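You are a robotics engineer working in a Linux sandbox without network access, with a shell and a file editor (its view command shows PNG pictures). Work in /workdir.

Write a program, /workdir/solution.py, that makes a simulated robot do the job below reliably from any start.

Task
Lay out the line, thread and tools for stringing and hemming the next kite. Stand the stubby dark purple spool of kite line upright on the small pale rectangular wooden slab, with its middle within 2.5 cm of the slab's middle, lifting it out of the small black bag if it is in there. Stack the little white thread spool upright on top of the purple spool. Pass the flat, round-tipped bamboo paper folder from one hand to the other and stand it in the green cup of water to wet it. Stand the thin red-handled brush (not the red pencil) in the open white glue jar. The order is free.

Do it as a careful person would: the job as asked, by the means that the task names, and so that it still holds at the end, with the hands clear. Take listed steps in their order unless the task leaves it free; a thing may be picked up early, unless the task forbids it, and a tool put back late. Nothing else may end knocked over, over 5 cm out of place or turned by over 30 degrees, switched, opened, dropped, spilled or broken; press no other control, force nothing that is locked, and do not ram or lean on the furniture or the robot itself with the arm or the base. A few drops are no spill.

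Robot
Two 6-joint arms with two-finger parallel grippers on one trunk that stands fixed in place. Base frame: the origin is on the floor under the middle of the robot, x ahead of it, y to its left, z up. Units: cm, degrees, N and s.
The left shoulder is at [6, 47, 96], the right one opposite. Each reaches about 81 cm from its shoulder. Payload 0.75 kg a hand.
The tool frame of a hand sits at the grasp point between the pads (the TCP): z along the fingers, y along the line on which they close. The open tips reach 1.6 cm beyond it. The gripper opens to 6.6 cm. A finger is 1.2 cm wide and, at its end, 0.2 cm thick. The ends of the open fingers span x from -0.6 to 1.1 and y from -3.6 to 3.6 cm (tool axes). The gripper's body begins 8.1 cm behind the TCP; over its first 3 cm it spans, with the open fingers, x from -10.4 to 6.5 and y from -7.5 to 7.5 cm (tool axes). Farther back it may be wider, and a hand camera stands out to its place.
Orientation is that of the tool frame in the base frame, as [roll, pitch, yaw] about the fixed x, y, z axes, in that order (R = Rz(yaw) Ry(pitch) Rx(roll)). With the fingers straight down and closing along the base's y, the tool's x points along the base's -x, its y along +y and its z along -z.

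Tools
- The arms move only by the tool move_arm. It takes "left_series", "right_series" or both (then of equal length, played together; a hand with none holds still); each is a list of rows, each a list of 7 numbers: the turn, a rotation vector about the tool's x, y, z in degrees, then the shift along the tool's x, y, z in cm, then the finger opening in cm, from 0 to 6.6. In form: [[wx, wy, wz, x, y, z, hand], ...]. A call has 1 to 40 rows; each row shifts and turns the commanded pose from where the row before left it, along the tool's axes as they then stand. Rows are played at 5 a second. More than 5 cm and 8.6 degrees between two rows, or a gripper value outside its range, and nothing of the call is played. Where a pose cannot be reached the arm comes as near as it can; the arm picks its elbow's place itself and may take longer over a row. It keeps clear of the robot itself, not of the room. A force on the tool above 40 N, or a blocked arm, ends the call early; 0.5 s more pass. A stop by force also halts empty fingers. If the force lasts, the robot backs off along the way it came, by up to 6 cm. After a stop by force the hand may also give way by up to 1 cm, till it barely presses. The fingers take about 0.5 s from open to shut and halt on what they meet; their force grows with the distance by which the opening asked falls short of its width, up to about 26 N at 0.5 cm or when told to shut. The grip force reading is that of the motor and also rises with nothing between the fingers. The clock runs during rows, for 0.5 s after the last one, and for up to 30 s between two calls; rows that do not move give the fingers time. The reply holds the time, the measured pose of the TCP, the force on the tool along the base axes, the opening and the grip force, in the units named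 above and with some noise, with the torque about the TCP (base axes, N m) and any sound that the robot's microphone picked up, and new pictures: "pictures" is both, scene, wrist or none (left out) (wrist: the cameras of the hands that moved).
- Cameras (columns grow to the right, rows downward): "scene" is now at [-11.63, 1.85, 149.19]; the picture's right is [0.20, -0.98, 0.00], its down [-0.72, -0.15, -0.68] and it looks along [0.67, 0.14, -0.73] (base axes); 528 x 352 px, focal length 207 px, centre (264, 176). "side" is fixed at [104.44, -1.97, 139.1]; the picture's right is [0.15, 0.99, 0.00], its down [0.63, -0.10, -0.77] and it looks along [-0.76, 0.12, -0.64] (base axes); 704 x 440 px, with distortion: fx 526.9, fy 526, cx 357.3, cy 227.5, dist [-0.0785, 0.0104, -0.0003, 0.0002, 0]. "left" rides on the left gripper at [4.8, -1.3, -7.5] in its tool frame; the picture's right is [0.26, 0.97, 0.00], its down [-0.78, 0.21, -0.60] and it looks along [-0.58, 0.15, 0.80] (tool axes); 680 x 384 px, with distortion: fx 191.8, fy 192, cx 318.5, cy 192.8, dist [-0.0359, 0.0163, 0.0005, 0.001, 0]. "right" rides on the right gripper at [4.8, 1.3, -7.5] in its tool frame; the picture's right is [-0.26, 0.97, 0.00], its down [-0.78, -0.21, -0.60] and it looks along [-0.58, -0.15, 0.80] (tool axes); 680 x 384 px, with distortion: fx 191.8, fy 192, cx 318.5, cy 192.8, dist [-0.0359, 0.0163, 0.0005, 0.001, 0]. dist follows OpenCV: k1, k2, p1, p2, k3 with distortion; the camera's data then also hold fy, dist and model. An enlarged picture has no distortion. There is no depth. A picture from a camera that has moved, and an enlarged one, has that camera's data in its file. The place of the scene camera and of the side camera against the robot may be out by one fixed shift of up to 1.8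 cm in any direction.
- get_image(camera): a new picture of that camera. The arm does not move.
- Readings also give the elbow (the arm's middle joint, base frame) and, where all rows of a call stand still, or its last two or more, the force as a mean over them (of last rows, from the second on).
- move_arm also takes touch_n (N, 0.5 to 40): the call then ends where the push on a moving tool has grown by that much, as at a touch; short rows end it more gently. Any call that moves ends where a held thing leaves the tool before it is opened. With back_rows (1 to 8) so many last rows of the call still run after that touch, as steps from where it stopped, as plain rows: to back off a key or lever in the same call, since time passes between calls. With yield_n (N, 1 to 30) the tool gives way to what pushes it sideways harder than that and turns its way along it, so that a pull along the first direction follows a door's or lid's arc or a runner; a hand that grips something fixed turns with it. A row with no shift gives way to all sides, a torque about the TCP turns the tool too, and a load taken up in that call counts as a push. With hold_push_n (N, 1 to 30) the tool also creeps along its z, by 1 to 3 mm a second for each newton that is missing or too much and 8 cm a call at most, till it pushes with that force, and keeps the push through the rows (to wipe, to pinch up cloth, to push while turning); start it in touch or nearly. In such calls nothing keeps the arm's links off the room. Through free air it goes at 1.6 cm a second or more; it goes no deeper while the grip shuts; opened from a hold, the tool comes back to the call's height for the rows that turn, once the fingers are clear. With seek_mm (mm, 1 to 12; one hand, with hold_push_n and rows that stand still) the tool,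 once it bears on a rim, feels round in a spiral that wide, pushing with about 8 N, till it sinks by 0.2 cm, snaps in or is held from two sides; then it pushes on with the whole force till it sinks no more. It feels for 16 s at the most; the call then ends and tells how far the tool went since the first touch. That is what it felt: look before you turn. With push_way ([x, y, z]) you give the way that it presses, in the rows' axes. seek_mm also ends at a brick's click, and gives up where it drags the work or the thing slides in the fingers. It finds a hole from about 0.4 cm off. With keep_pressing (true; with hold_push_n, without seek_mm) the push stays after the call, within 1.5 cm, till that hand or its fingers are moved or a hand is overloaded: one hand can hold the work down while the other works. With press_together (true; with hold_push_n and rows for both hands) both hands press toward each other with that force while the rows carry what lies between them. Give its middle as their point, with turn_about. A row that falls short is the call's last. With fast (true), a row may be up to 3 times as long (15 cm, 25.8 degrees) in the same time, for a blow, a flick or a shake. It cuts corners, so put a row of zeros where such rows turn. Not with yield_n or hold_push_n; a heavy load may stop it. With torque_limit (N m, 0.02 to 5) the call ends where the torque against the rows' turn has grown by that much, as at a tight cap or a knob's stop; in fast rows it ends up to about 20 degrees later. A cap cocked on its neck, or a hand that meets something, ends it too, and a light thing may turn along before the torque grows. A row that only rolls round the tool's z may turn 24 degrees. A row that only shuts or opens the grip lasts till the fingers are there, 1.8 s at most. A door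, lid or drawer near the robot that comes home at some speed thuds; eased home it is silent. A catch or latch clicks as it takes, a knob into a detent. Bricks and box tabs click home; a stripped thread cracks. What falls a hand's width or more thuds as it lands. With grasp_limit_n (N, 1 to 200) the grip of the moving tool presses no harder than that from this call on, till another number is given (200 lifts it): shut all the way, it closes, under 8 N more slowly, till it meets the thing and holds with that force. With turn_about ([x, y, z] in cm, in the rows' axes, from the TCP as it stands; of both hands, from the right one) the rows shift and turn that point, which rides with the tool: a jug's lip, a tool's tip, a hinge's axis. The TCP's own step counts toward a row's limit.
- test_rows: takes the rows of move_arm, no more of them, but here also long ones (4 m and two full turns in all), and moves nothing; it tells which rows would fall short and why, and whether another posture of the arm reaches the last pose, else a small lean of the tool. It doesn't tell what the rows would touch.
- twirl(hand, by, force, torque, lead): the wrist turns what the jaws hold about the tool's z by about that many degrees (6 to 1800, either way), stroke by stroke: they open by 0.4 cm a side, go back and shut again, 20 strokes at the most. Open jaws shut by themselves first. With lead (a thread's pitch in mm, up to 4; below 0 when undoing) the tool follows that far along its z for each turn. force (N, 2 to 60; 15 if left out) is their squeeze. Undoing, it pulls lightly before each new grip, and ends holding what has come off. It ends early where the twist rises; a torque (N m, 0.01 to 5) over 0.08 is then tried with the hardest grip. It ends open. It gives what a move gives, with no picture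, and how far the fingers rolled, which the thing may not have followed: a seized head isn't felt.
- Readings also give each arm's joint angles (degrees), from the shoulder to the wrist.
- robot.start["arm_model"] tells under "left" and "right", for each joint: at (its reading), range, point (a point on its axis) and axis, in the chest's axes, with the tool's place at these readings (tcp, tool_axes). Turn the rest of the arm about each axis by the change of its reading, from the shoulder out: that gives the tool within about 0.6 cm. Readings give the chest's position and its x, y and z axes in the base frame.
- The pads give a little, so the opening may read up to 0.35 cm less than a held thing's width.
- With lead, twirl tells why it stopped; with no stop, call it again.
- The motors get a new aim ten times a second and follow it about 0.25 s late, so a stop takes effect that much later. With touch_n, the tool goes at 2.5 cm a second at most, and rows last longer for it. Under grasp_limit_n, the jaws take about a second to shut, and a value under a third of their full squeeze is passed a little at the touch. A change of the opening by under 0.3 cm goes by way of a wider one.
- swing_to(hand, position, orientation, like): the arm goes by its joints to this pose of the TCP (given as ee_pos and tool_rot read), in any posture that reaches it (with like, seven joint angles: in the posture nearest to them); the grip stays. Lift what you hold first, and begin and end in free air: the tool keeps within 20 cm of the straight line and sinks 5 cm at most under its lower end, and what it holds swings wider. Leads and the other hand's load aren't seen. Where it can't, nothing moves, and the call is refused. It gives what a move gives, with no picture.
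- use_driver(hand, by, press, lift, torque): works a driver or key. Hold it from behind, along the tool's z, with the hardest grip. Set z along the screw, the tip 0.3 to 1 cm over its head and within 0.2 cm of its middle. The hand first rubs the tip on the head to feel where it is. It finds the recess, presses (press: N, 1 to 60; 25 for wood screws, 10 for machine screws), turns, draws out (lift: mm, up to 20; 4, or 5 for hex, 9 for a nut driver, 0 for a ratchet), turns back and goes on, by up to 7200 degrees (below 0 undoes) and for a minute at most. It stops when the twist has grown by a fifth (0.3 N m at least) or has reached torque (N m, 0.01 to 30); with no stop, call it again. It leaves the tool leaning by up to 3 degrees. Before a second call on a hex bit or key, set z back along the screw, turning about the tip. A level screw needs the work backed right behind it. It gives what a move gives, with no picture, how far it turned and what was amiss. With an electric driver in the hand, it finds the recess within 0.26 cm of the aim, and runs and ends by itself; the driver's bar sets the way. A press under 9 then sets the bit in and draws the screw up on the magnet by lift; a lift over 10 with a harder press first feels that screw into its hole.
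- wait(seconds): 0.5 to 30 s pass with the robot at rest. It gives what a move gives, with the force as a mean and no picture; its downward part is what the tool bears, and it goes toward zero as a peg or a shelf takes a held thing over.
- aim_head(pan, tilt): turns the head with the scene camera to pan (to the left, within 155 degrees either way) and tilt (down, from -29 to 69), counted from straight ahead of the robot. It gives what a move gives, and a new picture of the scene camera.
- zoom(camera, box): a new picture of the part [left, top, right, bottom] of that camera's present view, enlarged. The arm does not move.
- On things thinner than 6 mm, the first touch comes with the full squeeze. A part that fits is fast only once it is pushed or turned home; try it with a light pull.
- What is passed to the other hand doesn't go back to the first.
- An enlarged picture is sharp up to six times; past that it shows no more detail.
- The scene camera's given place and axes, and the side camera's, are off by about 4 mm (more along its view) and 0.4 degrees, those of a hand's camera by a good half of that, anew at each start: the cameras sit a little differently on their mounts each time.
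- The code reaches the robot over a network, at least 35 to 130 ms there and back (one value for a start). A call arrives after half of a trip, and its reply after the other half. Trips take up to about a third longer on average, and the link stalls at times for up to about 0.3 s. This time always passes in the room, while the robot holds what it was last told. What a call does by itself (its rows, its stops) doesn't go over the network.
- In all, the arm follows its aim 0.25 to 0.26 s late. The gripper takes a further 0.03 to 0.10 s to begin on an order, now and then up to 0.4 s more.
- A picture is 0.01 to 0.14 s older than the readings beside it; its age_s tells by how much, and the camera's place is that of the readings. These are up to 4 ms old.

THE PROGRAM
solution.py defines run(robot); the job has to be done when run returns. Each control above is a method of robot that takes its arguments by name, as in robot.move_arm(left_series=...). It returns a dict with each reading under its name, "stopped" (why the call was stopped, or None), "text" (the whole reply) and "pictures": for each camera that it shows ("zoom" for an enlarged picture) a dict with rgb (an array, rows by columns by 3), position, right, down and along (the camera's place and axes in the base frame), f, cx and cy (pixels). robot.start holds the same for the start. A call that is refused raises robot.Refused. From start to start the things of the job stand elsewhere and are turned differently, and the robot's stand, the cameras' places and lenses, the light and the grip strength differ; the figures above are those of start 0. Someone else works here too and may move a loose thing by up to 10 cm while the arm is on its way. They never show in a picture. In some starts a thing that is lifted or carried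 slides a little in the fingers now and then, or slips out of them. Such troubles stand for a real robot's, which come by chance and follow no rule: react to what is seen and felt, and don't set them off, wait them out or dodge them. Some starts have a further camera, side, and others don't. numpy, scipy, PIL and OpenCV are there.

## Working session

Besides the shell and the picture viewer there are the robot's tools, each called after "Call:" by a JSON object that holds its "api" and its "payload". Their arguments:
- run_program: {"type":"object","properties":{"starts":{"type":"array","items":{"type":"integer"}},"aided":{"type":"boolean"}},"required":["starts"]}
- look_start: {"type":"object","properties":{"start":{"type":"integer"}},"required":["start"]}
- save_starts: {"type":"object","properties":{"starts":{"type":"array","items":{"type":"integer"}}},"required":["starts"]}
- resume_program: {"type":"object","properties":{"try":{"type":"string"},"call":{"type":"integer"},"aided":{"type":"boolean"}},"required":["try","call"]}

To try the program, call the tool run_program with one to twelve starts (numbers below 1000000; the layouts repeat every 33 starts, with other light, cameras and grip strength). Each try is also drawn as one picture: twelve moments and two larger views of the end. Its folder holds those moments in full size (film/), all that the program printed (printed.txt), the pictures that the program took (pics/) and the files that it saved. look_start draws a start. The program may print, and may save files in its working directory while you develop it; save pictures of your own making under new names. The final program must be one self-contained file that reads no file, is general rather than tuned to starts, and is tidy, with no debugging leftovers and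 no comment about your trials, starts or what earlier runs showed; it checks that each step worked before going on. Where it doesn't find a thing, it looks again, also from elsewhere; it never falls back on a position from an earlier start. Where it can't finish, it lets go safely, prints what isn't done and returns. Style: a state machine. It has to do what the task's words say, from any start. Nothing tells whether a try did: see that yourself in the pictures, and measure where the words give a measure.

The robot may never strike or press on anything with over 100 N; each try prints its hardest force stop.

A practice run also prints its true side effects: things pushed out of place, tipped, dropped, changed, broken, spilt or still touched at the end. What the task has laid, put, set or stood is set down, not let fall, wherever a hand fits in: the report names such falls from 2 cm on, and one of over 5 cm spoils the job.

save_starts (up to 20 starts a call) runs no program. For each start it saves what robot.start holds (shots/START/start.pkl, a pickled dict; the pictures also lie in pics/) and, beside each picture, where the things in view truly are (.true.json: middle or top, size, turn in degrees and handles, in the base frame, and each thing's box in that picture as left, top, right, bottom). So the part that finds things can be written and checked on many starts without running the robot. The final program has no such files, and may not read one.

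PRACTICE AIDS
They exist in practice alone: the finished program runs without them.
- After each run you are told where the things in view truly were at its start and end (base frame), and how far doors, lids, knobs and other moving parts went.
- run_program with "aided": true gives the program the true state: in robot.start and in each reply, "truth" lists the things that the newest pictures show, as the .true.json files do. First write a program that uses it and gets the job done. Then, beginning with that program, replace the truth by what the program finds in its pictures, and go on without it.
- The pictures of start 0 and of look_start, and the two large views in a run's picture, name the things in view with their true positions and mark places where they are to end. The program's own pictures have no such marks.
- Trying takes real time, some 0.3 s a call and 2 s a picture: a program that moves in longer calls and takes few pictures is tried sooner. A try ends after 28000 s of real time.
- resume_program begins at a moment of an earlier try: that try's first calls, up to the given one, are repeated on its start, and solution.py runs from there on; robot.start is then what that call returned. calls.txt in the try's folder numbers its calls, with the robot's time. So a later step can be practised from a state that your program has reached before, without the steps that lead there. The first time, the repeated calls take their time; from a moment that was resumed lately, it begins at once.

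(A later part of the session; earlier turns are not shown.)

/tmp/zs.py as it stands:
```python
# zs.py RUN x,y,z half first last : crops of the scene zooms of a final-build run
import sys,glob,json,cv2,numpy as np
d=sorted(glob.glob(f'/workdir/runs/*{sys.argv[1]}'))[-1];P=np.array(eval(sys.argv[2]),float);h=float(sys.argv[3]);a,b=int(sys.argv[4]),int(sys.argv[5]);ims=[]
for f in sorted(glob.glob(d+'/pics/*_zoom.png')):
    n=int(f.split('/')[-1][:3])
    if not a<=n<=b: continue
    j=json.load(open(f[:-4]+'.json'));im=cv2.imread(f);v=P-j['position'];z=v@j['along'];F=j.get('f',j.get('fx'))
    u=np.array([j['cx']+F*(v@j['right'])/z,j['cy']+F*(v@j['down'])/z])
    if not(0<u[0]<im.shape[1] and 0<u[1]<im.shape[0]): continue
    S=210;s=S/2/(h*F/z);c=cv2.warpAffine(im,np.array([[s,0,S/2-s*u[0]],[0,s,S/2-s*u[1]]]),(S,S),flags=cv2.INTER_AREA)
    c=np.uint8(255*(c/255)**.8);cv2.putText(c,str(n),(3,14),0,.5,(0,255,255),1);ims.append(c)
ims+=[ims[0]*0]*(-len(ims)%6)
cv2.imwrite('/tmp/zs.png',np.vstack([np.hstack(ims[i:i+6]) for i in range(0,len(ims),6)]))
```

View /tmp/zs.png

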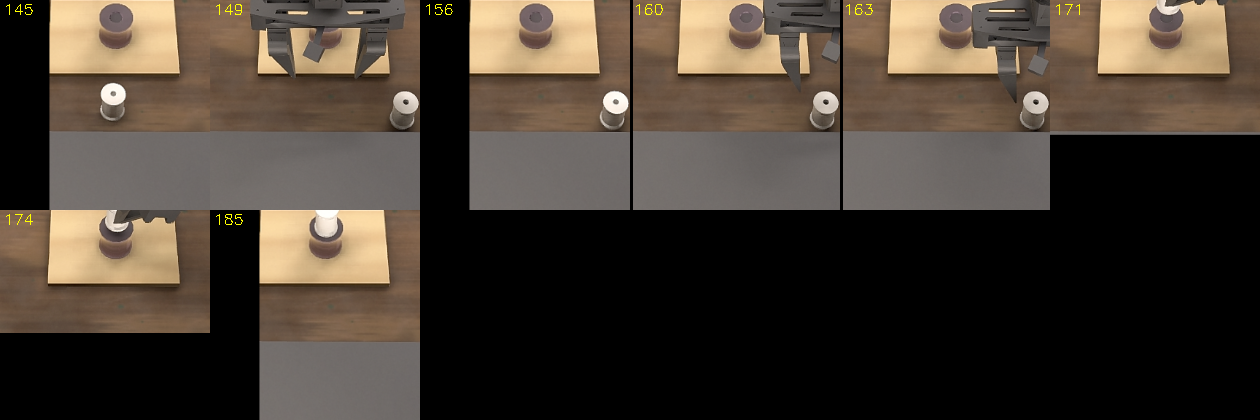

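```bash
cd /workdir && cat src/30_view.py src/40_rig.py
```

```text
# ---------------------------------------------------------------- pictures

# From red, green and blue to brightness, red over blue, and green over both.
OPPONENT = np.float32([[1 / 3, 1 / 3, 1 / 3], [1, 0, -1], [-0.5, 1, -0.5]]).T

# Colours as boxes (lowest, highest) of those three, in logarithms and counted from the table's.
COLOURS = {
    "wood": ((-0.55, -0.24, -0.09), (0.55, 0.24, 0.09)),
    "plain wood": ((-0.6, -0.16, -0.035), (0.6, 0.16, 0.035)),
    "pale": ((0.1, -0.36, 0.01), (3, 0.3, 0.2)),
    "white": ((-0.25, -0.7, -0.045), (3, -0.22, 0.05)),
    "light": ((0.2, -0.75, -0.06), (3, 0.1, 0.2)),
    "green": ((-0.6, -3, 0.08), (3, -0.6, 1)),
    "red": ((-0.9, 0.15, -1), (1.4, 3, -0.1)),
    "purple": ((-1.6, -0.7, -0.6), (1.2, 0, -0.065)),
    "mauve": ((-1.4, -0.85, -0.6), (3, -0.1, -0.015)),
    "grey": ((-4, -0.8, -0.075), (0.35, -0.2, 0.05)),
    "black": ((-4, -0.7, -0.075), (-0.3, -0.12, 0.05)),
    "dark": ((-5, -1, -0.2), (-0.9, 0, 0.2)),
}
COLOUR_FADE = np.float32([0.25, 0.12, 0.04])
BURNT = 248  # pixel values above this have lost their colour


def blur(image, sigma):
    return cv2.GaussianBlur(image, (0, 0), sigma)


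def sample(image, pixels, outside=0):
    """Values of an image at any array of (column, row) places."""
    flat = pixels.reshape(-1, 2).astype(np.float32)
    padded = np.pad(flat, ((0, 1024 - len(flat) % 1024), (0, 0))).reshape(-1, 1024, 2)
    values = cv2.remap(image, padded, None, cv2.INTER_LINEAR, borderValue=outside)
    return values.reshape(-1, *image.shape[2:])[:len(flat)].reshape(pixels.shape[:-1] + image.shape[2:])


def disc(radius):
    return cv2.getStructuringElement(cv2.MORPH_ELLIPSE, (2 * round(radius) + 1,) * 2)


def erode(mask, radius):
    return cv2.erode(np.uint8(mask), disc(radius)) > 0


def dilate(mask, radius):
    return cv2.dilate(np.uint8(mask), disc(radius)) > 0


def likeness(colour, name):
    """From 0 to 1: how well colours, counted from the table's, fit a named one."""
    low, high = np.float32(COLOURS[name])
    depth = np.minimum(colour - low, high - colour) / COLOUR_FADE
    return np.clip(np.minimum(np.minimum(depth[..., 0], depth[..., 1]), depth[..., 2]) + 0.5, 0, 1)


def stitch(images, axis):
    """Joins neighbouring pictures, evening out their exposures at the seams."""
    whole = np.float32(images[0])
    for image in map(np.float32, images[1:]):
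        gain = np.median((whole.take(-1, axis) + 1) / (image.take(0, axis) + 1), 0)
        whole = np.concatenate([whole, np.maximum(image * gain, image * (image > BURNT))], axis)
    return whole


def camera_pose(picture):
    axes = np.array([picture["right"], picture["down"], picture["along"]]).T
    return pose(Rotation.from_matrix(axes).as_matrix(), picture["position"])


class View:
    """A picture, the camera that took it, and the part of it that the robot leaves clear."""

    def __init__(self, picture, camera):
        self.rgb, self.pose = picture["rgb"], camera
        self.focal = np.float32([picture["f"], picture.get("fy", picture["f"])])
        self.centre = np.float32([picture["cx"], picture["cy"]]) - 0.5
        self.distortion = picture.get("dist")
        self.clear = np.ones(self.rgb.shape[:2], np.float32)
        self.wood = None
        self.masks, self.softened = {}, {}

    @cached_property
    def colour(self):
        return blur(np.log(self.rgb.astype(np.float32) + 6) @ OPPONENT, 0.8)

    @cached_property
    def tone(self):
        """The picture on a scale on which light and dark edges count about alike."""
        return blur(np.sqrt(self.rgb.astype(np.float32)) @ OPPONENT * np.float32([1, 1.5, 2.5]), 0.8)

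    @cached_property
    def sharp_edges(self):
        """Cosine and sine of twice each edge's direction, scaled by how plain the edge is."""
        gx, gy = [cv2.Scharr(self.tone, -1, dx, 1 - dx, scale=1 / 32) for dx in (1, 0)]
        xx, yy, xy = [product @ np.ones(3, np.float32) for product in (gx * gx, gy * gy, gx * gy)]
        return np.dstack([yy - xx, -2 * xy]) * (self.clear / (blur(xx + yy, 2) + 0.01))[..., None]

    def edges(self, softness):
        """The edges, spread over about this many pixels."""
        softness = round(softness)
        if softness and softness not in self.softened:
            self.softened[softness] = blur(self.sharp_edges, softness) * float(np.hypot(1, softness / 1.3))
        return self.softened.get(softness, self.sharp_edges)

    def mask(self, name):
        if name not in self.masks:
            self.masks[name] = likeness(self.colour - self.wood, name)
            if name == "pale":  # strong light can burn it out to white
                self.masks[name] = np.maximum(self.masks[name], 0.7 * blur(np.float32(self.rgb[..., 1] > BURNT), 0.8))
        return self.masks[name]

    def project(self, points, camera=None):
        camera = np.float32(self.pose if camera is None else camera)
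        x, y, depth = camera[:3, :3].T @ np.float32(points).reshape(-1, 3).T + inv(camera)[:3, 3:]
        depth = np.maximum(depth, 1e-3)
        x, y = np.clip(x / depth, -4, 4), np.clip(y / depth, -4, 4)
        if self.distortion is not None:
            k1, k2, p1, p2 = map(float, self.distortion[:4])
            r2 = x * x + y * y
            gain = 1 + k1 * r2 + k2 * r2 * r2 + 2 * p1 * y + 2 * p2 * x
            x, y = x * gain + p2 * r2, y * gain + p1 * r2
        pixels = [value * focal + centre for value, focal, centre in zip((x, y), self.focal, self.centre)]
        return np.stack(pixels, -1).reshape(np.shape(points)[:-1] + (2,))

    def pixel_size(self, point):
        return float(length(point - self.pose[:3, 3]) / self.focal[0])

    def without(self, bodies):
        """The clear part of the picture, less what these convex bodies hide."""
        clear = self.clear.copy()
        for local in (apply(inv(self.pose), corners) for corners in bodies):
            if local[:, 2].max() > 1:
                pixels = local[:, :2] / np.maximum(local[:, 2:], 0.3) * self.focal + self.centre
                hull = cv2.convexHull(np.int32(pixels))
                cv2.polylines(cv2.fillConvexPoly(clear, hull, 0), [hull], True, 0, 5)
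        return clear


def mount_error(views):
    """How far a hand's camera sits off its given place, from the outline of the open fingers.

    The views are posed in the tool frame.
    """
    points, tangents = [], []
    for mirror in ([1, 1, 1], [1, -1, 1]):
        front, back = np.array([0.9, 3.3, 1.58]), np.array([-0.13, 3.3, 1.58])
        for start, run, count in ((front, back - front, 10), (back, [-0.65, 0, -4], 20),
                                  (front - 0.03 * Y, [0.465, 1.83, -3], 20)):
            points.append((start + np.outer(np.linspace(0.08, 0.92, count), run)) * mirror)
            tangents.append(np.tile(unit(np.multiply(run, mirror)), (count, 1)))
    points, tangents = np.vstack(points), np.vstack(tangents)
    along = views[0].project(points + 0.05 * tangents) - views[0].project(points)
    across = unit(along[:, ::-1] * [1, -1])

    def contrast(errors, gap):
        pixels = views[0].project(points - errors[:, None])
        steps = [sample(v.tone, pixels + gap * across) - sample(v.tone, pixels - gap * across) for v in views]
        return np.sqrt(length(np.array(steps))).mean((0, 2))

    rough = climb(lambda e: contrast(e, 2.5), [0.22, 0.18, 0.3], rounds=2, tries=1500)
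    return rough + climb(lambda e: contrast(rough + e, 1), [0.05, 0.05, 0.1], rounds=7)


class TableMap:
    """The table top's extent and wood grain, against which the hands' cameras are located."""

    CORNER, SIZE = np.array([14.0, -50.0]), np.array([68.0, 112.0])
    CELL = 0.4
    LEVELS = ((CELL, 0.4, 1.6), (CELL / 2, 0.18, 0.9))  # cell, finest and coarsest grain

    def __init__(self, view):
        self.layers = []
        for stage, (cell, _, _) in enumerate(self.LEVELS):
            xs, ys = [np.arange(low, low + size, cell) for low, size in zip(self.CORNER, self.SIZE)]
            points = np.float32(lattice(xs, ys, [TABLE])).reshape(len(xs), len(ys), 3)
            pixels = view.project(points)
            colour = sample(blur(view.colour, cell * 5), pixels)
            middle = (np.abs(points[..., :2] - self.CORNER - self.SIZE / 2) < self.SIZE / 4).all(-1)
            loose, plain = [likeness(colour - np.median(colour[middle], 0), name) * sample(view.clear, pixels) > 0.5
                            for name in ("wood", "plain wood")]
            patches = ndimage.label(erode(plain, 0.8 / cell))[0]
            large = dilate((patches > 0) & (np.bincount(patches.ravel())[patches] * cell ** 2 > 40), 0.8 / cell)
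            wood = erode(loose, 0.6 / cell) & large
            self.layers.append((points, self.grain(colour, wood, stage), wood))
            if stage == 0:
                outline = cv2.boxPoints(cv2.minAreaRect(np.int32(np.argwhere(large)[:, ::-1])))
                shown = cv2.fillConvexPoly(np.zeros(wood.shape, np.uint8), np.int32(outline), 1)
                self.top = ndimage.maximum_filter(shown, (17, 3)) > 0  # it runs on under the robot's plate
                self.points, self.bare, self.roomy = points, points[wood], points[erode(large, 3.5 / cell)]

    def colour_in(self, view):
        """The table's colour in a view; None if it shows too little of it."""
        pixels = view.project(self.bare)
        colours = sample(view.colour, pixels)[sample(view.clear, pixels) > 0.99]
        colours = colours[colours[:, 1] > 0.15]
        return np.median(colours, 0) if len(colours) > 80 else None

    def grain(self, colour, wood, stage):
        cell, fine, coarse = self.LEVELS[stage]
        weight = np.float32(wood)

        def smooth(image, size):
            return blur(image * weight, size / cell) / (blur(weight, size / cell) + 1e-4)

        band = smooth(colour[..., 0], fine) - smooth(colour[..., 0], coarse)
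        return band / np.sqrt(smooth(band * band, 1.5 * coarse) + 0.015 ** 2) * weight

    def window(self, camera, stage):
        """The part of the map that a hand's camera sees in useful detail."""
        cell, radius = self.LEVELS[stage][0], min(40, 10 + 1.5 * (camera[2, 3] - TABLE))
        middle = np.clip(camera[:2, 3] + camera[:2, 2] * radius * 0.5 - self.CORNER, 0, self.SIZE)
        low, high = np.int32(np.maximum(middle - radius, 0) / cell), np.int32((middle + radius) / cell)
        return [layer[low[0]:high[0], low[1]:high[1]] for layer in self.layers[stage]]

    def rectify(self, view, camera, points, stage):
        """The grain that a view shows at these table points, where it does, and how sharply."""
        cell, pixels = self.LEVELS[stage][0], view.project(points, camera)
        rays = points - np.float32(camera[:3, 3])
        footprint = (rays * rays).sum(-1) / np.abs(rays[..., 2]) / view.focal[0]
        colour = sample(view.colour, pixels)
        wood = likeness(blur(colour, 0.8) - view.wood, "wood") * sample(view.clear, pixels) > 0.5
        wood = erode(wood & (footprint < 0.7), 0.4 / cell)
        return self.grain(colour, wood, stage), wood, rays, 1 / (1 + (footprint / 0.3) ** 2)

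    def search(self, view, turns, reach):
        """The likeliest camera poses among these turns, each shifted to where it fits best."""
        cell, camera = self.CELL, view.pose
        points, known, _ = self.window(camera, 0)
        seen, _, rays, weight = self.rectify(view, camera, points, 0)
        seen, pad, size = np.float32(seen * weight), int(reach / cell), seen.shape[::-1]
        known = np.pad(known, pad)
        marks = np.float32([[0.3, 0.3], [0.7, 0.3], [0.7, 0.7], [0.3, 0.7]]) * np.float32(size)
        sights = rays[0, 0] + np.c_[marks[:, ::-1] * cell, np.zeros(4)]
        found = []
        for turn in rot(turns):
            turned = sights @ turn.T
            landed = (turned * (sights[:, 2:] / turned[:, 2:]) - rays[0, 0])[:, 1::-1] / cell
            warped = cv2.warpPerspective(seen, cv2.getPerspectiveTransform(marks, np.float32(landed)), size)
            match = cv2.matchTemplate(known, warped, cv2.TM_CCORR) / (np.linalg.norm(warped) + 1e-6)
            shift = (np.array(np.unravel_index(match.argmax(), match.shape)) - pad) * cell
            found.append((match.max(), pose(turn @ camera[:3, :3], camera[:3, 3] + np.r_[shift, 0])))
        return [camera for _, camera in sorted(found, key=lambda entry: -entry[0])[:4]]

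    def align(self, view, camera, stage):
        """Gauss-Newton fit of a camera's pose. Gives the correlation, pose and covariance."""
        cell = self.LEVELS[stage][0]
        points, known, mapped = self.window(camera, stage)
        for _ in range(20):
            seen, wood, rays, weight = self.rectify(view, camera, points, stage)
            use = erode(wood & mapped, 1)
            if weight[use].sum() * cell ** 2 < 25:
                return 0, camera, None
            gx, gy = [slope[use] for slope in np.gradient((seen + known) / 2, cell)]
            a, b, rays, weight = seen[use], known[use], rays[use], weight[use]
            pull = np.stack([gx, gy, -(gx * rays[:, 0] + gy * rays[:, 1]) / rays[:, 2]], 1)
            slope, trust = np.float64(np.hstack([pull, np.cross(rays, pull)])), weight / (1 + (a - b) ** 2)
            normal = slope.T @ (slope * trust[:, None]) + np.diag([5] * 3 + [2000] * 3)
            step = 1.4 * np.linalg.solve(normal, slope.T @ (trust * (a - b)))
            camera = pose(rot(step[3:]) @ camera[:3, :3], camera[:3, 3] + step[:3])
            if length(step[:3]) + 20 * length(step[3:]) < 0.08 * cell:
                break
        match = (weight * a * b).sum() / np.sqrt((weight * a * a).sum() * (weight * b * b).sum())
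        return match, camera, inv(normal) * 1.5 * max(0.1, 1 - match) / cell ** 2

    def locate(self, view):
        """The true pose of a hand's camera and its covariance; None where the grain won't tell."""
        steps = np.arange(-6, 7, 3) * DEG
        for turns, reach in ((np.zeros((1, 3)), 2), (lattice(steps, steps, np.arange(-9, 10, 3) * DEG), 5)):
            for guess in self.search(view, turns, reach):
                match, camera, _ = self.align(view, guess, 0)
                if match > 0.55:
                    match, camera, covariance = self.align(view, camera, 1)
                    if match > 0.5:
                        return camera, covariance
        return None


# ---------------------------------------------------------------- the robot

class Setback(Exception):
    """A step did not work out; the job looks afresh and tries again."""


def between(arm, start, end):
    """Poses on a straight line, turned as the joints would turn the tool on their own way."""
    a, b = arm.angles_for(start), arm.angles_for(end)
    count = int(max(length(end[:3, 3] - start[:3, 3]) / 1.5, np.abs(b - a).max() / (5 * DEG))) + 2
    share = np.linspace(0, 1, count)[1:, None]
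    poses = arm.true_pose(a + share * (b - a))
    poses[:, :3, 3] = start[:3, 3] + share * (end[:3, 3] - start[:3, 3])
    return poses


def route(arm, stops):
    """The poses from where the hand is through all the stops."""
    stops = [arm.pose, *stops]
    return np.concatenate([between(arm, a, b) for a, b in zip(stops, stops[1:])])


class Rig:
    """Moves the arms and takes the pictures."""

    WORKPLACE = np.array([43.0, 5.0, TABLE])

    def __init__(self, robot):
        self.robot = robot
        self.arms = {side: Arm(robot.start, side) for side in SIDES}
        self.head = robot.start["pictures"]["scene"]
        self.head_error = np.zeros(3)
        self.table = None
        self.wood = {}

    def call(self, control, **arguments):
        try:
            reply = getattr(self.robot, control)(**arguments)
        except self.robot.Refused as refusal:
            raise Setback(f"{control} was refused: {refusal}") from refusal
        if "left_ee_pos" in reply:
            for arm in self.arms.values():
                arm.read(reply)
        return reply

    def order(self, arm, command, control, **arguments):
        """Sends an arm to a joint command. If it falls short, its aim is no longer known."""
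        known, arm.aim_known, arm.command = arm.aim_known, False, arm.angles
        reply = self.call(control, **arguments)
        if reply["stopped"] or "out of reach" in reply["text"]:
            arm.command = arm.angles
            raise Setback(f"the {arm.side} arm fell short: {reply['stopped'] or 'out of reach'}")
        arm.aim_known, arm.command = known, command

    def swing(self, arm, target):
        """Goes to a pose by an absolute order, after which the arm's aim is known."""
        angles = arm.angles_for(target)
        aim = arm.skeleton(angles)[2]
        turn = Rotation.from_matrix(aim[:3, :3]).as_euler("xyz", degrees=True)
        self.order(arm, angles, "swing_to", hand=arm.side, position=aim[:3, 3].tolist(), orientation=turn.tolist())
        arm.aim_known = True

    def play(self, arm, commands, openings):
        """Plays joint commands as rows of move_arm."""
        for first in range(0, len(commands), 40):
            part = commands[first:first + 40]
            aims = arm.skeleton(np.vstack([arm.command, part]))[2]
            steps = inv(aims[:-1]) @ aims[1:]
            rows = np.c_[rotvec(steps[:, :3, :3]) / DEG, steps[:, :3, 3], openings[first:first + 40]]
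            arm.jaws = rows[-1, 6]
            self.order(arm, part[-1], "move_arm", **{arm.side + "_series": rows.round(5).tolist()})

    def move(self, arm, stops, speed=18.0, opening=None, touching=False):
        """Moves smoothly through the stops, at up to about this many cm a second.

        The jaws take their new opening only once the hand is above the vessels, or at its highest.
        """
        path = np.concatenate([[arm.pose], route(arm, stops)])
        angles, steps = arm.angles_for(path), inv(path[:-1]) @ path[1:]
        turning = min(7.0, 1.5 + speed * 0.4) * DEG
        rows = np.max([length(steps[:, :3, 3]) / (speed / 5), length(rotvec(steps[:, :3, :3])) / turning,
                       np.abs(np.diff(angles, axis=0)).max(1) / (1.3 * turning)], 0)
        due = np.r_[0, np.cumsum(rows + 1e-6)]
        count = np.arange(int(np.ceil(due[-1] + 1.8)))
        pace = np.minimum(1, np.minimum((count + 1) / 2, (count[::-1] + 0.7) / 3))
        times = np.r_[np.cumsum(pace) / pace.sum(), 1] * due[-1]
        wanted = np.stack([np.interp(times, due, joint) for joint in angles.T], 1)
        wanted = np.clip(wanted, arm.end_stops[0] + DEG, arm.end_stops[1] - DEG)
        before, openings = arm.angles, np.full(len(wanted), arm.jaws)
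        if opening is not None:
            openings[np.minimum(arm.true_pose(wanted)[:, 2, 3], TABLE + 13).argmax():] = opening
        self.play(arm, arm.commands_along(wanted), openings)
        if arm.aim_known and not touching:
            arm.learn_friction(wanted[-1], arm.angles - before)

    def settle(self, arm, target, within=0.12):
        """Nudges the hand till it is on the target."""
        for _ in range(2):
            if within < length(arm.pose[:3, 3] - target[:3, 3]) < 1.2:
                self.move(arm, [target], speed=3)

    def grip(self, arm, *openings):
        """Sets the jaws to each opening in turn while the arm stands still."""
        self.play(arm, np.tile(arm.command, (len(openings), 1)), np.clip(openings, 0, OPEN))

    def map_table(self):
        """Turns the head to the table and maps that; gives the view from which it did."""
        sight = self.WORKPLACE - self.head["position"]
        tilt = np.arctan2(-sight[2], length(sight[:2])) / DEG
        self.head = self.call("aim_head", pan=0.0, tilt=float(tilt))["pictures"]["scene"]
        view = self.scene_view()
        self.table = TableMap(view)
        return self.prepare(view, "scene")

    def lower_head(self, view, by):
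        """Corrects the scene camera's height above the table, which sets the map's scale."""
        self.head_error = by * Z
        view.pose = shifted(view.pose, -by * Z)
        self.table = TableMap(view)

    def find_mount(self, arm):
        pictures = self.hand_picture(arm), self.robot.start["pictures"][arm.side]
        arm.camera = shifted(arm.camera, mount_error([View(picture, arm.camera) for picture in pictures]))

    def prepare(self, view, camera):
        """Marks what the robot hides in a view and finds the table's colour in it."""
        for arm in self.arms.values():
            parts = [apply(arm.pose, part) for part in hand_parts(arm.opening)]
            (elbow, wrist, _), girth = arm.skeleton(arm.angles), lattice(*[[-3.5, 3.5]] * 3)
            parts += [np.vstack([elbow + girth, end + girth]) for end in (arm.shoulder, wrist)]
            if camera == "scene":
                parts.append(arm.plate([0, 1.2], [0, PLATE_FRONT - 0.5]))
            view.clear = view.without(parts[:4] if camera == arm.side else parts)
        if self.table:
            wood = self.table.colour_in(view)
            view.wood = self.wood[camera] = self.wood.get(camera, self.wood.get("scene")) if wood is None else wood
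        return view

    def scene_view(self, point=WORKPLACE, tiles=2, focal=850):
        """An enlarged picture from the scene camera, put together from tiles x tiles zooms."""
        size = np.array(self.head["rgb"].shape[1::-1])
        span = np.round(size / np.gcd(*size) * np.ceil(np.gcd(*size) * self.head["f"] / focal))
        middle = View(self.head, camera_pose(self.head)).project(point + self.head_error)
        corner = np.clip(np.round(middle - span * tiles / 2), 0, size - span * tiles)

        def tile(column, row):
            low = corner + span * [column, row]
            return self.call("zoom", camera="scene", box=[int(v) for v in (*low, *(low + span))])["pictures"]["zoom"]

        grid = [[tile(column, row) for column in range(tiles)] for row in range(tiles)]
        picture = dict(grid[0][0], rgb=stitch([stitch([t["rgb"] for t in row], 1) for row in grid], 0))
        return self.prepare(View(picture, shifted(camera_pose(picture), -self.head_error)), "scene")

    def hand_picture(self, arm):
        return self.call("get_image", camera=arm.side)["pictures"][arm.side]

    def hand_view(self, arm):
        """A picture from a hand's camera, by which the arm also learns where it really is."""
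        view = self.prepare(View(self.hand_picture(arm), arm.pose @ arm.camera), arm.side)
        located = self.table.locate(view)
        if located:
            arm.learn(*located)
            view.pose = arm.pose @ arm.camera
        return view
```

```bash
cd /workdir && sed -n 1,206p src/50_things.py
```

```text
# ---------------------------------------------------------------- the things

class Edge:
    """The outline of one convex part of a thing in one view, less what nearer parts hide."""

    def __init__(self, view, at, part, nearer):
        corners, self.colour, weight = part
        self.view, self.pixel = view, view.pixel_size(at[:3, 3])
        pixels = view.project(apply(at, corners))
        order = cv2.convexHull(pixels, returnPoints=False)[:, 0]
        self.hull, loop = pixels[order], corners[np.r_[order, order[0]]]
        run = np.r_[0, np.cumsum(length(np.diff(loop, axis=0)))]
        count = int(np.clip(run[-1] * 2, 10, 44))
        marks = (np.arange(count) + 0.5) * run[-1] / count
        points, ahead = [np.stack([np.interp(marks + step, run, c) for c in loop.T], 1) for step in (-0.03, 0.03)]
        shown = [all(cv2.pointPolygonTest(edge.hull, pixel.tolist(), True) < -1 for edge in nearer)
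                 for pixel in view.project(apply(at, points))]
        self.points, self.ahead = np.float32(points[shown]), np.float32(ahead[shown])
        girth = cv2.arcLength(self.hull, True) * self.pixel + 1e-6
        breadth = 2 * cv2.contourArea(self.hull) * self.pixel ** 2 / girth
        self.weight = weight * np.clip(breadth / 0.4, 0.01, 1) * min(girth, run[-1]) / count / max(self.pixel, 0.06)

    def evidence(self, poses, softness):
        """For each pose: how much of the outline the view confirms, and how much it could show."""
        pixels, ahead = [self.view.project(apply(np.float32(poses), p)) for p in (self.points, self.ahead)]
        along = np.moveaxis(ahead - pixels, -1, 0)
        x, y = along / (np.hypot(*along) + 1e-6)
        edges = sample(self.view.edges(softness / self.pixel), pixels)
        seen = np.tanh(np.maximum(edges[..., 0] * (x * x - y * y) + edges[..., 1] * 2 * x * y, -0.3))
        inward = np.stack([-y, x], -1) * max(2, 0.8 * softness / self.pixel)
        if self.colour:
            inside, outside = sample(self.view.mask(self.colour), np.array([pixels + inward, pixels - inward]))
            seen = (seen - 0.6 * outside * np.clip(1 - 2 * seen, 0, 1)) * (0.2 + 0.8 * inside)
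        clear = sample(self.view.clear, pixels) * (1 - 0.8 * sample(self.view.mask("black"), pixels + inward))
        return self.weight * np.array([(seen * clear).sum(-1), clear.sum(-1)])


class Shape:
    """Convex parts, each as (corners, colour, weight), that can be fitted to pictures.

    The doubt counts against matches that rest on a short outline.
    """

    def __init__(self, parts, doubt=0):
        self.parts, self.doubt = parts, doubt
        self.corners = np.vstack([corners for corners, _, _ in parts])
        self.half = np.abs(self.corners).max(0)

    def matcher(self, views, at):
        """A function that tells, from 0 to 1, how well poses near this one fit the views."""
        edges, whole = [], 0
        for view in views:
            nearer = []
            for part in sorted(self.parts, key=lambda part: view.pixel_size(apply(at, part[0]).mean(0))):
                nearer.append(Edge(view, at, part, nearer))
            edges += [edge for edge in nearer if len(edge.points)]
            whole = max(whole, sum(edge.weight * len(edge.points) for edge in nearer))

        def match(poses, softness=0, credit=0):
            confirmed, shown = sum(edge.evidence(poses, softness) for edge in edges)
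            hidden = 0.35 * np.maximum(whole - shown, 0)
            return (confirmed + credit * hidden) / (shown + hidden + self.doubt)

        return match

    def fit(self, views, guess, spread, pivot=None, softness=0.2):
        """The best match near a guess, and its pose. The spread is along and about the pivot's axes."""
        pivot = pose(place=guess[:3, 3]) if pivot is None else pivot
        match, best = self.matcher(views, guess), np.zeros(6)

        def moved(steps):
            return pivot @ pose(rot((steps * spread)[..., 3:]), (steps * spread)[..., :3]) @ inv(pivot) @ guess

        for soft, reach, rounds in ((softness, 1, 3), (0, 0.3, 4)):
            best = best + climb(lambda e: match(moved(best + e), soft) - 0.004 * ((best + e) ** 2).sum(-1),
                                reach * (np.array(spread) > 0), rounds)
        return float(match(moved(best))), moved(best)

    def best_of(self, views, stacks, spread, sifting=1):
        """The best fit from among stacks of similar poses, which the first few views sift."""
        trials, guesses = [], []
        for poses in filter(len, stacks):
            scores = self.matcher(views[:sifting], poses[len(poses) // 2])(poses, 0.25)
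            trials += [(scores[i], poses[i]) for i in np.argsort(-scores)[:60]]
        for _, trial in sorted(trials, key=lambda entry: -entry[0])[:800]:
            apart = [length((trial - guess)[:3, 2:].T) @ [1, 1 if len(guesses) < 4 else 0.2] for guess in guesses]
            if len(guesses) < 8 and min(apart, default=2) > 1.3:
                guesses.append(trial)
        return best_fit(self.fit(views, guess, spread) for guess in guesses)


def best_fit(fits):
    return max(fits, key=lambda fit: fit[0], default=(0, None))


class Thing(Shape):
    """A thing of the job. Its frame is at its middle, with z up when it stands.

    Each way in which it can rest is given as its turns, and as (point, colour) pairs that a
    place must show to be worth trying. A match under `least` does not count as finding it.
    """

    def __init__(self, name, least, parts, rests):
        super().__init__(parts)
        self.name, self.least, self.rests = name, least, rests
        self.body = filled(self.corners)
        self.width = 2 * self.corners[self.corners[:, 2] > 0, 1].max()
        self.is_stick = self.half[2] > 5 * self.half[1]
        self.sliding = [0.3, 0.3, 0, 0, 0, 0.3 / self.half.max()]
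        self.pose, self.seen = None, False

    @property
    def place(self):
        return self.pose[:3, 3]

    @property
    def top(self):
        return self.place + Z * self.half[2]

    @property
    def stands(self):
        return abs(self.pose[2, 2]) > 0.6

    def resting(self, view, ground):
        """Stacks of poses in which it might rest on these points, by the colours in a view."""
        for turns, probes in self.rests:
            for turn in turns:
                places = ground - Z * (self.corners @ turn[2]).min()
                for point, colour in probes:
                    places = places[sample(view.mask(colour), view.project(places + turn @ point)) > 0.2]
                if self.is_stick:  # off the slab, its colour must end at both of its sides somewhere
                    sides = apply(pose(turn, places), lattice([0], [-2.2, 2.2], [-4, 0, 4]))
                    beside = sample(view.mask(colour), view.project(sides)).reshape(-1, 2, 3)
                    places = places[(beside.max(1).min(1) < 0.2) | (places[:, 2] > TABLE + 0.8)]
                yield pose(turn, places)

    def leaning(self, vessel):
        """Stacks of poses in which it might lean on a vessel's rim from within."""
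        for toward, spin in zip(*combinations(circle(30), circle(30)[:6])):
            veer, lean, inset = combinations(np.arange(-12, 13, 6) * DEG, np.arange(14, 43, 4) * DEG, [0.5, 1, 1.5])
            turns = rot(level(toward + veer + 90 * DEG) * lean[:, None]) @ about(Z, spin)
            yield self.sunk(vessel, turns, vessel.half[0] - inset, 0.5)

    def on_rim(self, view, vessel):
        """Stacks of poses in which it might lie with one end on the table and the other on a vessel's rim."""
        point, colour = self.rests[0][1][0]
        veer, aside, lean = np.radians(combinations(range(-8, 9, 4), range(-72, 73, 9), range(26, 63, 4)))
        for toward, flip in zip(*combinations(circle(20), circle(180))):
            poses = self.sunk(vessel, about(Z, toward + veer) @ about(Y, lean), np.zeros(len(lean)), 0)
            poses = shifted(poses @ pose(about(X, flip)), 0.3 * Z - vessel.half[0] * level(toward + aside))
            yield poses[sample(view.mask(colour), view.project(apply(poses, [point])[:, 0])) > 0.2]

    def sunk(self, vessel, turns, offset, foot):
        """Poses that cross a vessel's mouth this far off its middle, with the foot this high."""
        axis = turns[..., 2]
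        inside = (2 * vessel.half[2] - foot) / axis[:, 2:]
        return pose(turns, vessel.top + level(bearing(axis)) * offset[:, None] + axis * (self.half[2] - inside))

    def upper_end(self):
        """The part that shows above a vessel; glue and glare leave nothing of its colour to go by."""
        end = self.corners[self.corners[:, 2] > 2]
        return Shape([(np.vstack([end, end * [1, 1, 0.2]]), None, 1)], doubt=50)


def turned(*profile):
    """Corners of a round body, from its (radius, z) pairs."""
    return np.vstack([level(circle(9)) * radius + Z * z for radius, z in profile])


def lying(headings):
    return about(Z, headings) @ about(Y, 90 * DEG)


def spool(name, least, flange, waist, hole, height, colour, end_colour):
    parts = [(turned((waist, -height / 2), (waist, height / 2)), colour, 0.7)]
    for end in (-height / 2, height / 2):
        parts += [(turned((flange, end)), end_colour, 1), (turned((hole, end * 1.001)), None, 1.4)]
    return Thing(name, least, parts, [([np.eye(3)], [(0.6 * flange * X + height / 2 * Z, end_colour)]),
                                      (lying(circle(12)[:15]), [(-waist * X, colour)])])


def make_things():
    slab = Thing("slab", 0.55,
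                 [(lattice([-5.5, 5.5], [-8, 8], [0.45]), "pale", 1),
                  (lattice([-5.5, 5.5], [-8, 8], [-0.45]), None, 0.3)],
                 [(about(Z, circle(8)), [(4 * X + 6 * Y, "pale"), (-4 * X, "pale")])])
    cup = Thing("cup", 0.35,
                [(turned((3.1, -4.25), (3.85, 4.25)), "green", 1), (turned((3.8, 4.25)), "green", 1)],
                [([np.eye(3)], [(-3 * Z, "green")])])
    jar = Thing("glue jar", 0.38,
                [(turned((3.0, -4.6), (3.38, -4.2), (3.38, 2.0), (2.8, 3.0)), "light", 1),
                 (turned((2.8, 4.55)), "light", 0.6), (turned((2.4, 4.6)), None, 0.6)],
                [([np.eye(3)], [(0 * Z, "light")])])
    purple = spool("purple spool", 0.25, 2.1, 1.85, 0.8, 4.0, "purple", "mauve")
    white = spool("white spool", 0.42, 1.4, 1.25, 0.33, 4.3, "white", "white")
    flank = np.array([[0, 1.05, 7.45], [0, 1.05, -5.7], [0, 0.8, -6.6], [0, 0.3, -7.4]])
    folder = Thing("paper folder", 0.54,
                   [(np.vstack([flank, flank * [1, -1, 1]]) + X * face, "pale", 1) for face in (-0.33, 0.33)],
                   [(lying(circle(5)), [(5 * Z, "pale"), (-5 * Z, "pale")])])
    head = np.vstack([lattice([-0.3, 0.3], [-0.5, 0.5], [-4.7]), lattice([-0.2, 0.2], [-0.62, 0.62], [-8.65])])
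    brush = Thing("brush", 0.35,
                  [(turned((0.35, -4.7), (0.28, 8.65)), "red", 1), (head, "light", 1.5)],
                  [(lying(circle(5)), [(along * Z, "red")]) for along in (-3, 5)])
    return slab, cup, jar, purple, white, folder, brush
```

```bash
cd /workdir && for d in runs/*_start*; do s=${d#*start}; if [ $((s%33)) = 14 ] && [ -f $d/printed.txt ]; then echo "$d: $(tail -1 $d/printed.txt | cut -c1-170)"; fi; done; grep -h -o "purple \[[^]]*\] t[0-9]*" runs/*/printed.txt | awk '{print $NF}' | sort | uniq -c; grep -h -o "white \[[^]]*\] t[0-9]*" runs/*/printed.txt | awk '{print $NF}' | sort | uniq -c; python3 /tmp/zs.py 040_start608 47,-7,74 11 100 200
```

```text
runs/004_start14: unreach left [40.  8. 92.]
runs/008_start113: Not done: stacking the white spool on the purple one
runs/012_start212: purple [0.1, -0.1, 2.5] t0|white [0.1, 0.0, 4.1] t0|folder [1.4, 0.9, 3.1] t102|brush [0.3, -1.8, 4.2] t74 bag [0.0, 0.0, 0.0] tries [1, 1, 1, 1] 0
runs/014_start278: purple [0.0, -0.1, 2.5] t0|white [-0.1, 0.0, 4.1] t0|folder [1.0, 1.5, 2.5] t124|brush [0.1, -1.8, 4.1] t73 bag [0.0, 0.0, 0.0] tries [1, 1, 1, 1] 0
runs/019_start311: purple [0.0, -0.1, 2.5] t0|white [0.0, 0.0, 4.1] t0|folder [0.9, 1.5, 2.5] t56|brush [0.5, -1.8, 4.1] t73 bag [0.0, 0.0, 0.0] tries [1, 1, 1, 1] 0
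runs/030_start410: All done.
runs/040_start608: All done.
     87 t0
      1 t2
      2 t90
      1 t91
     47 t0
```

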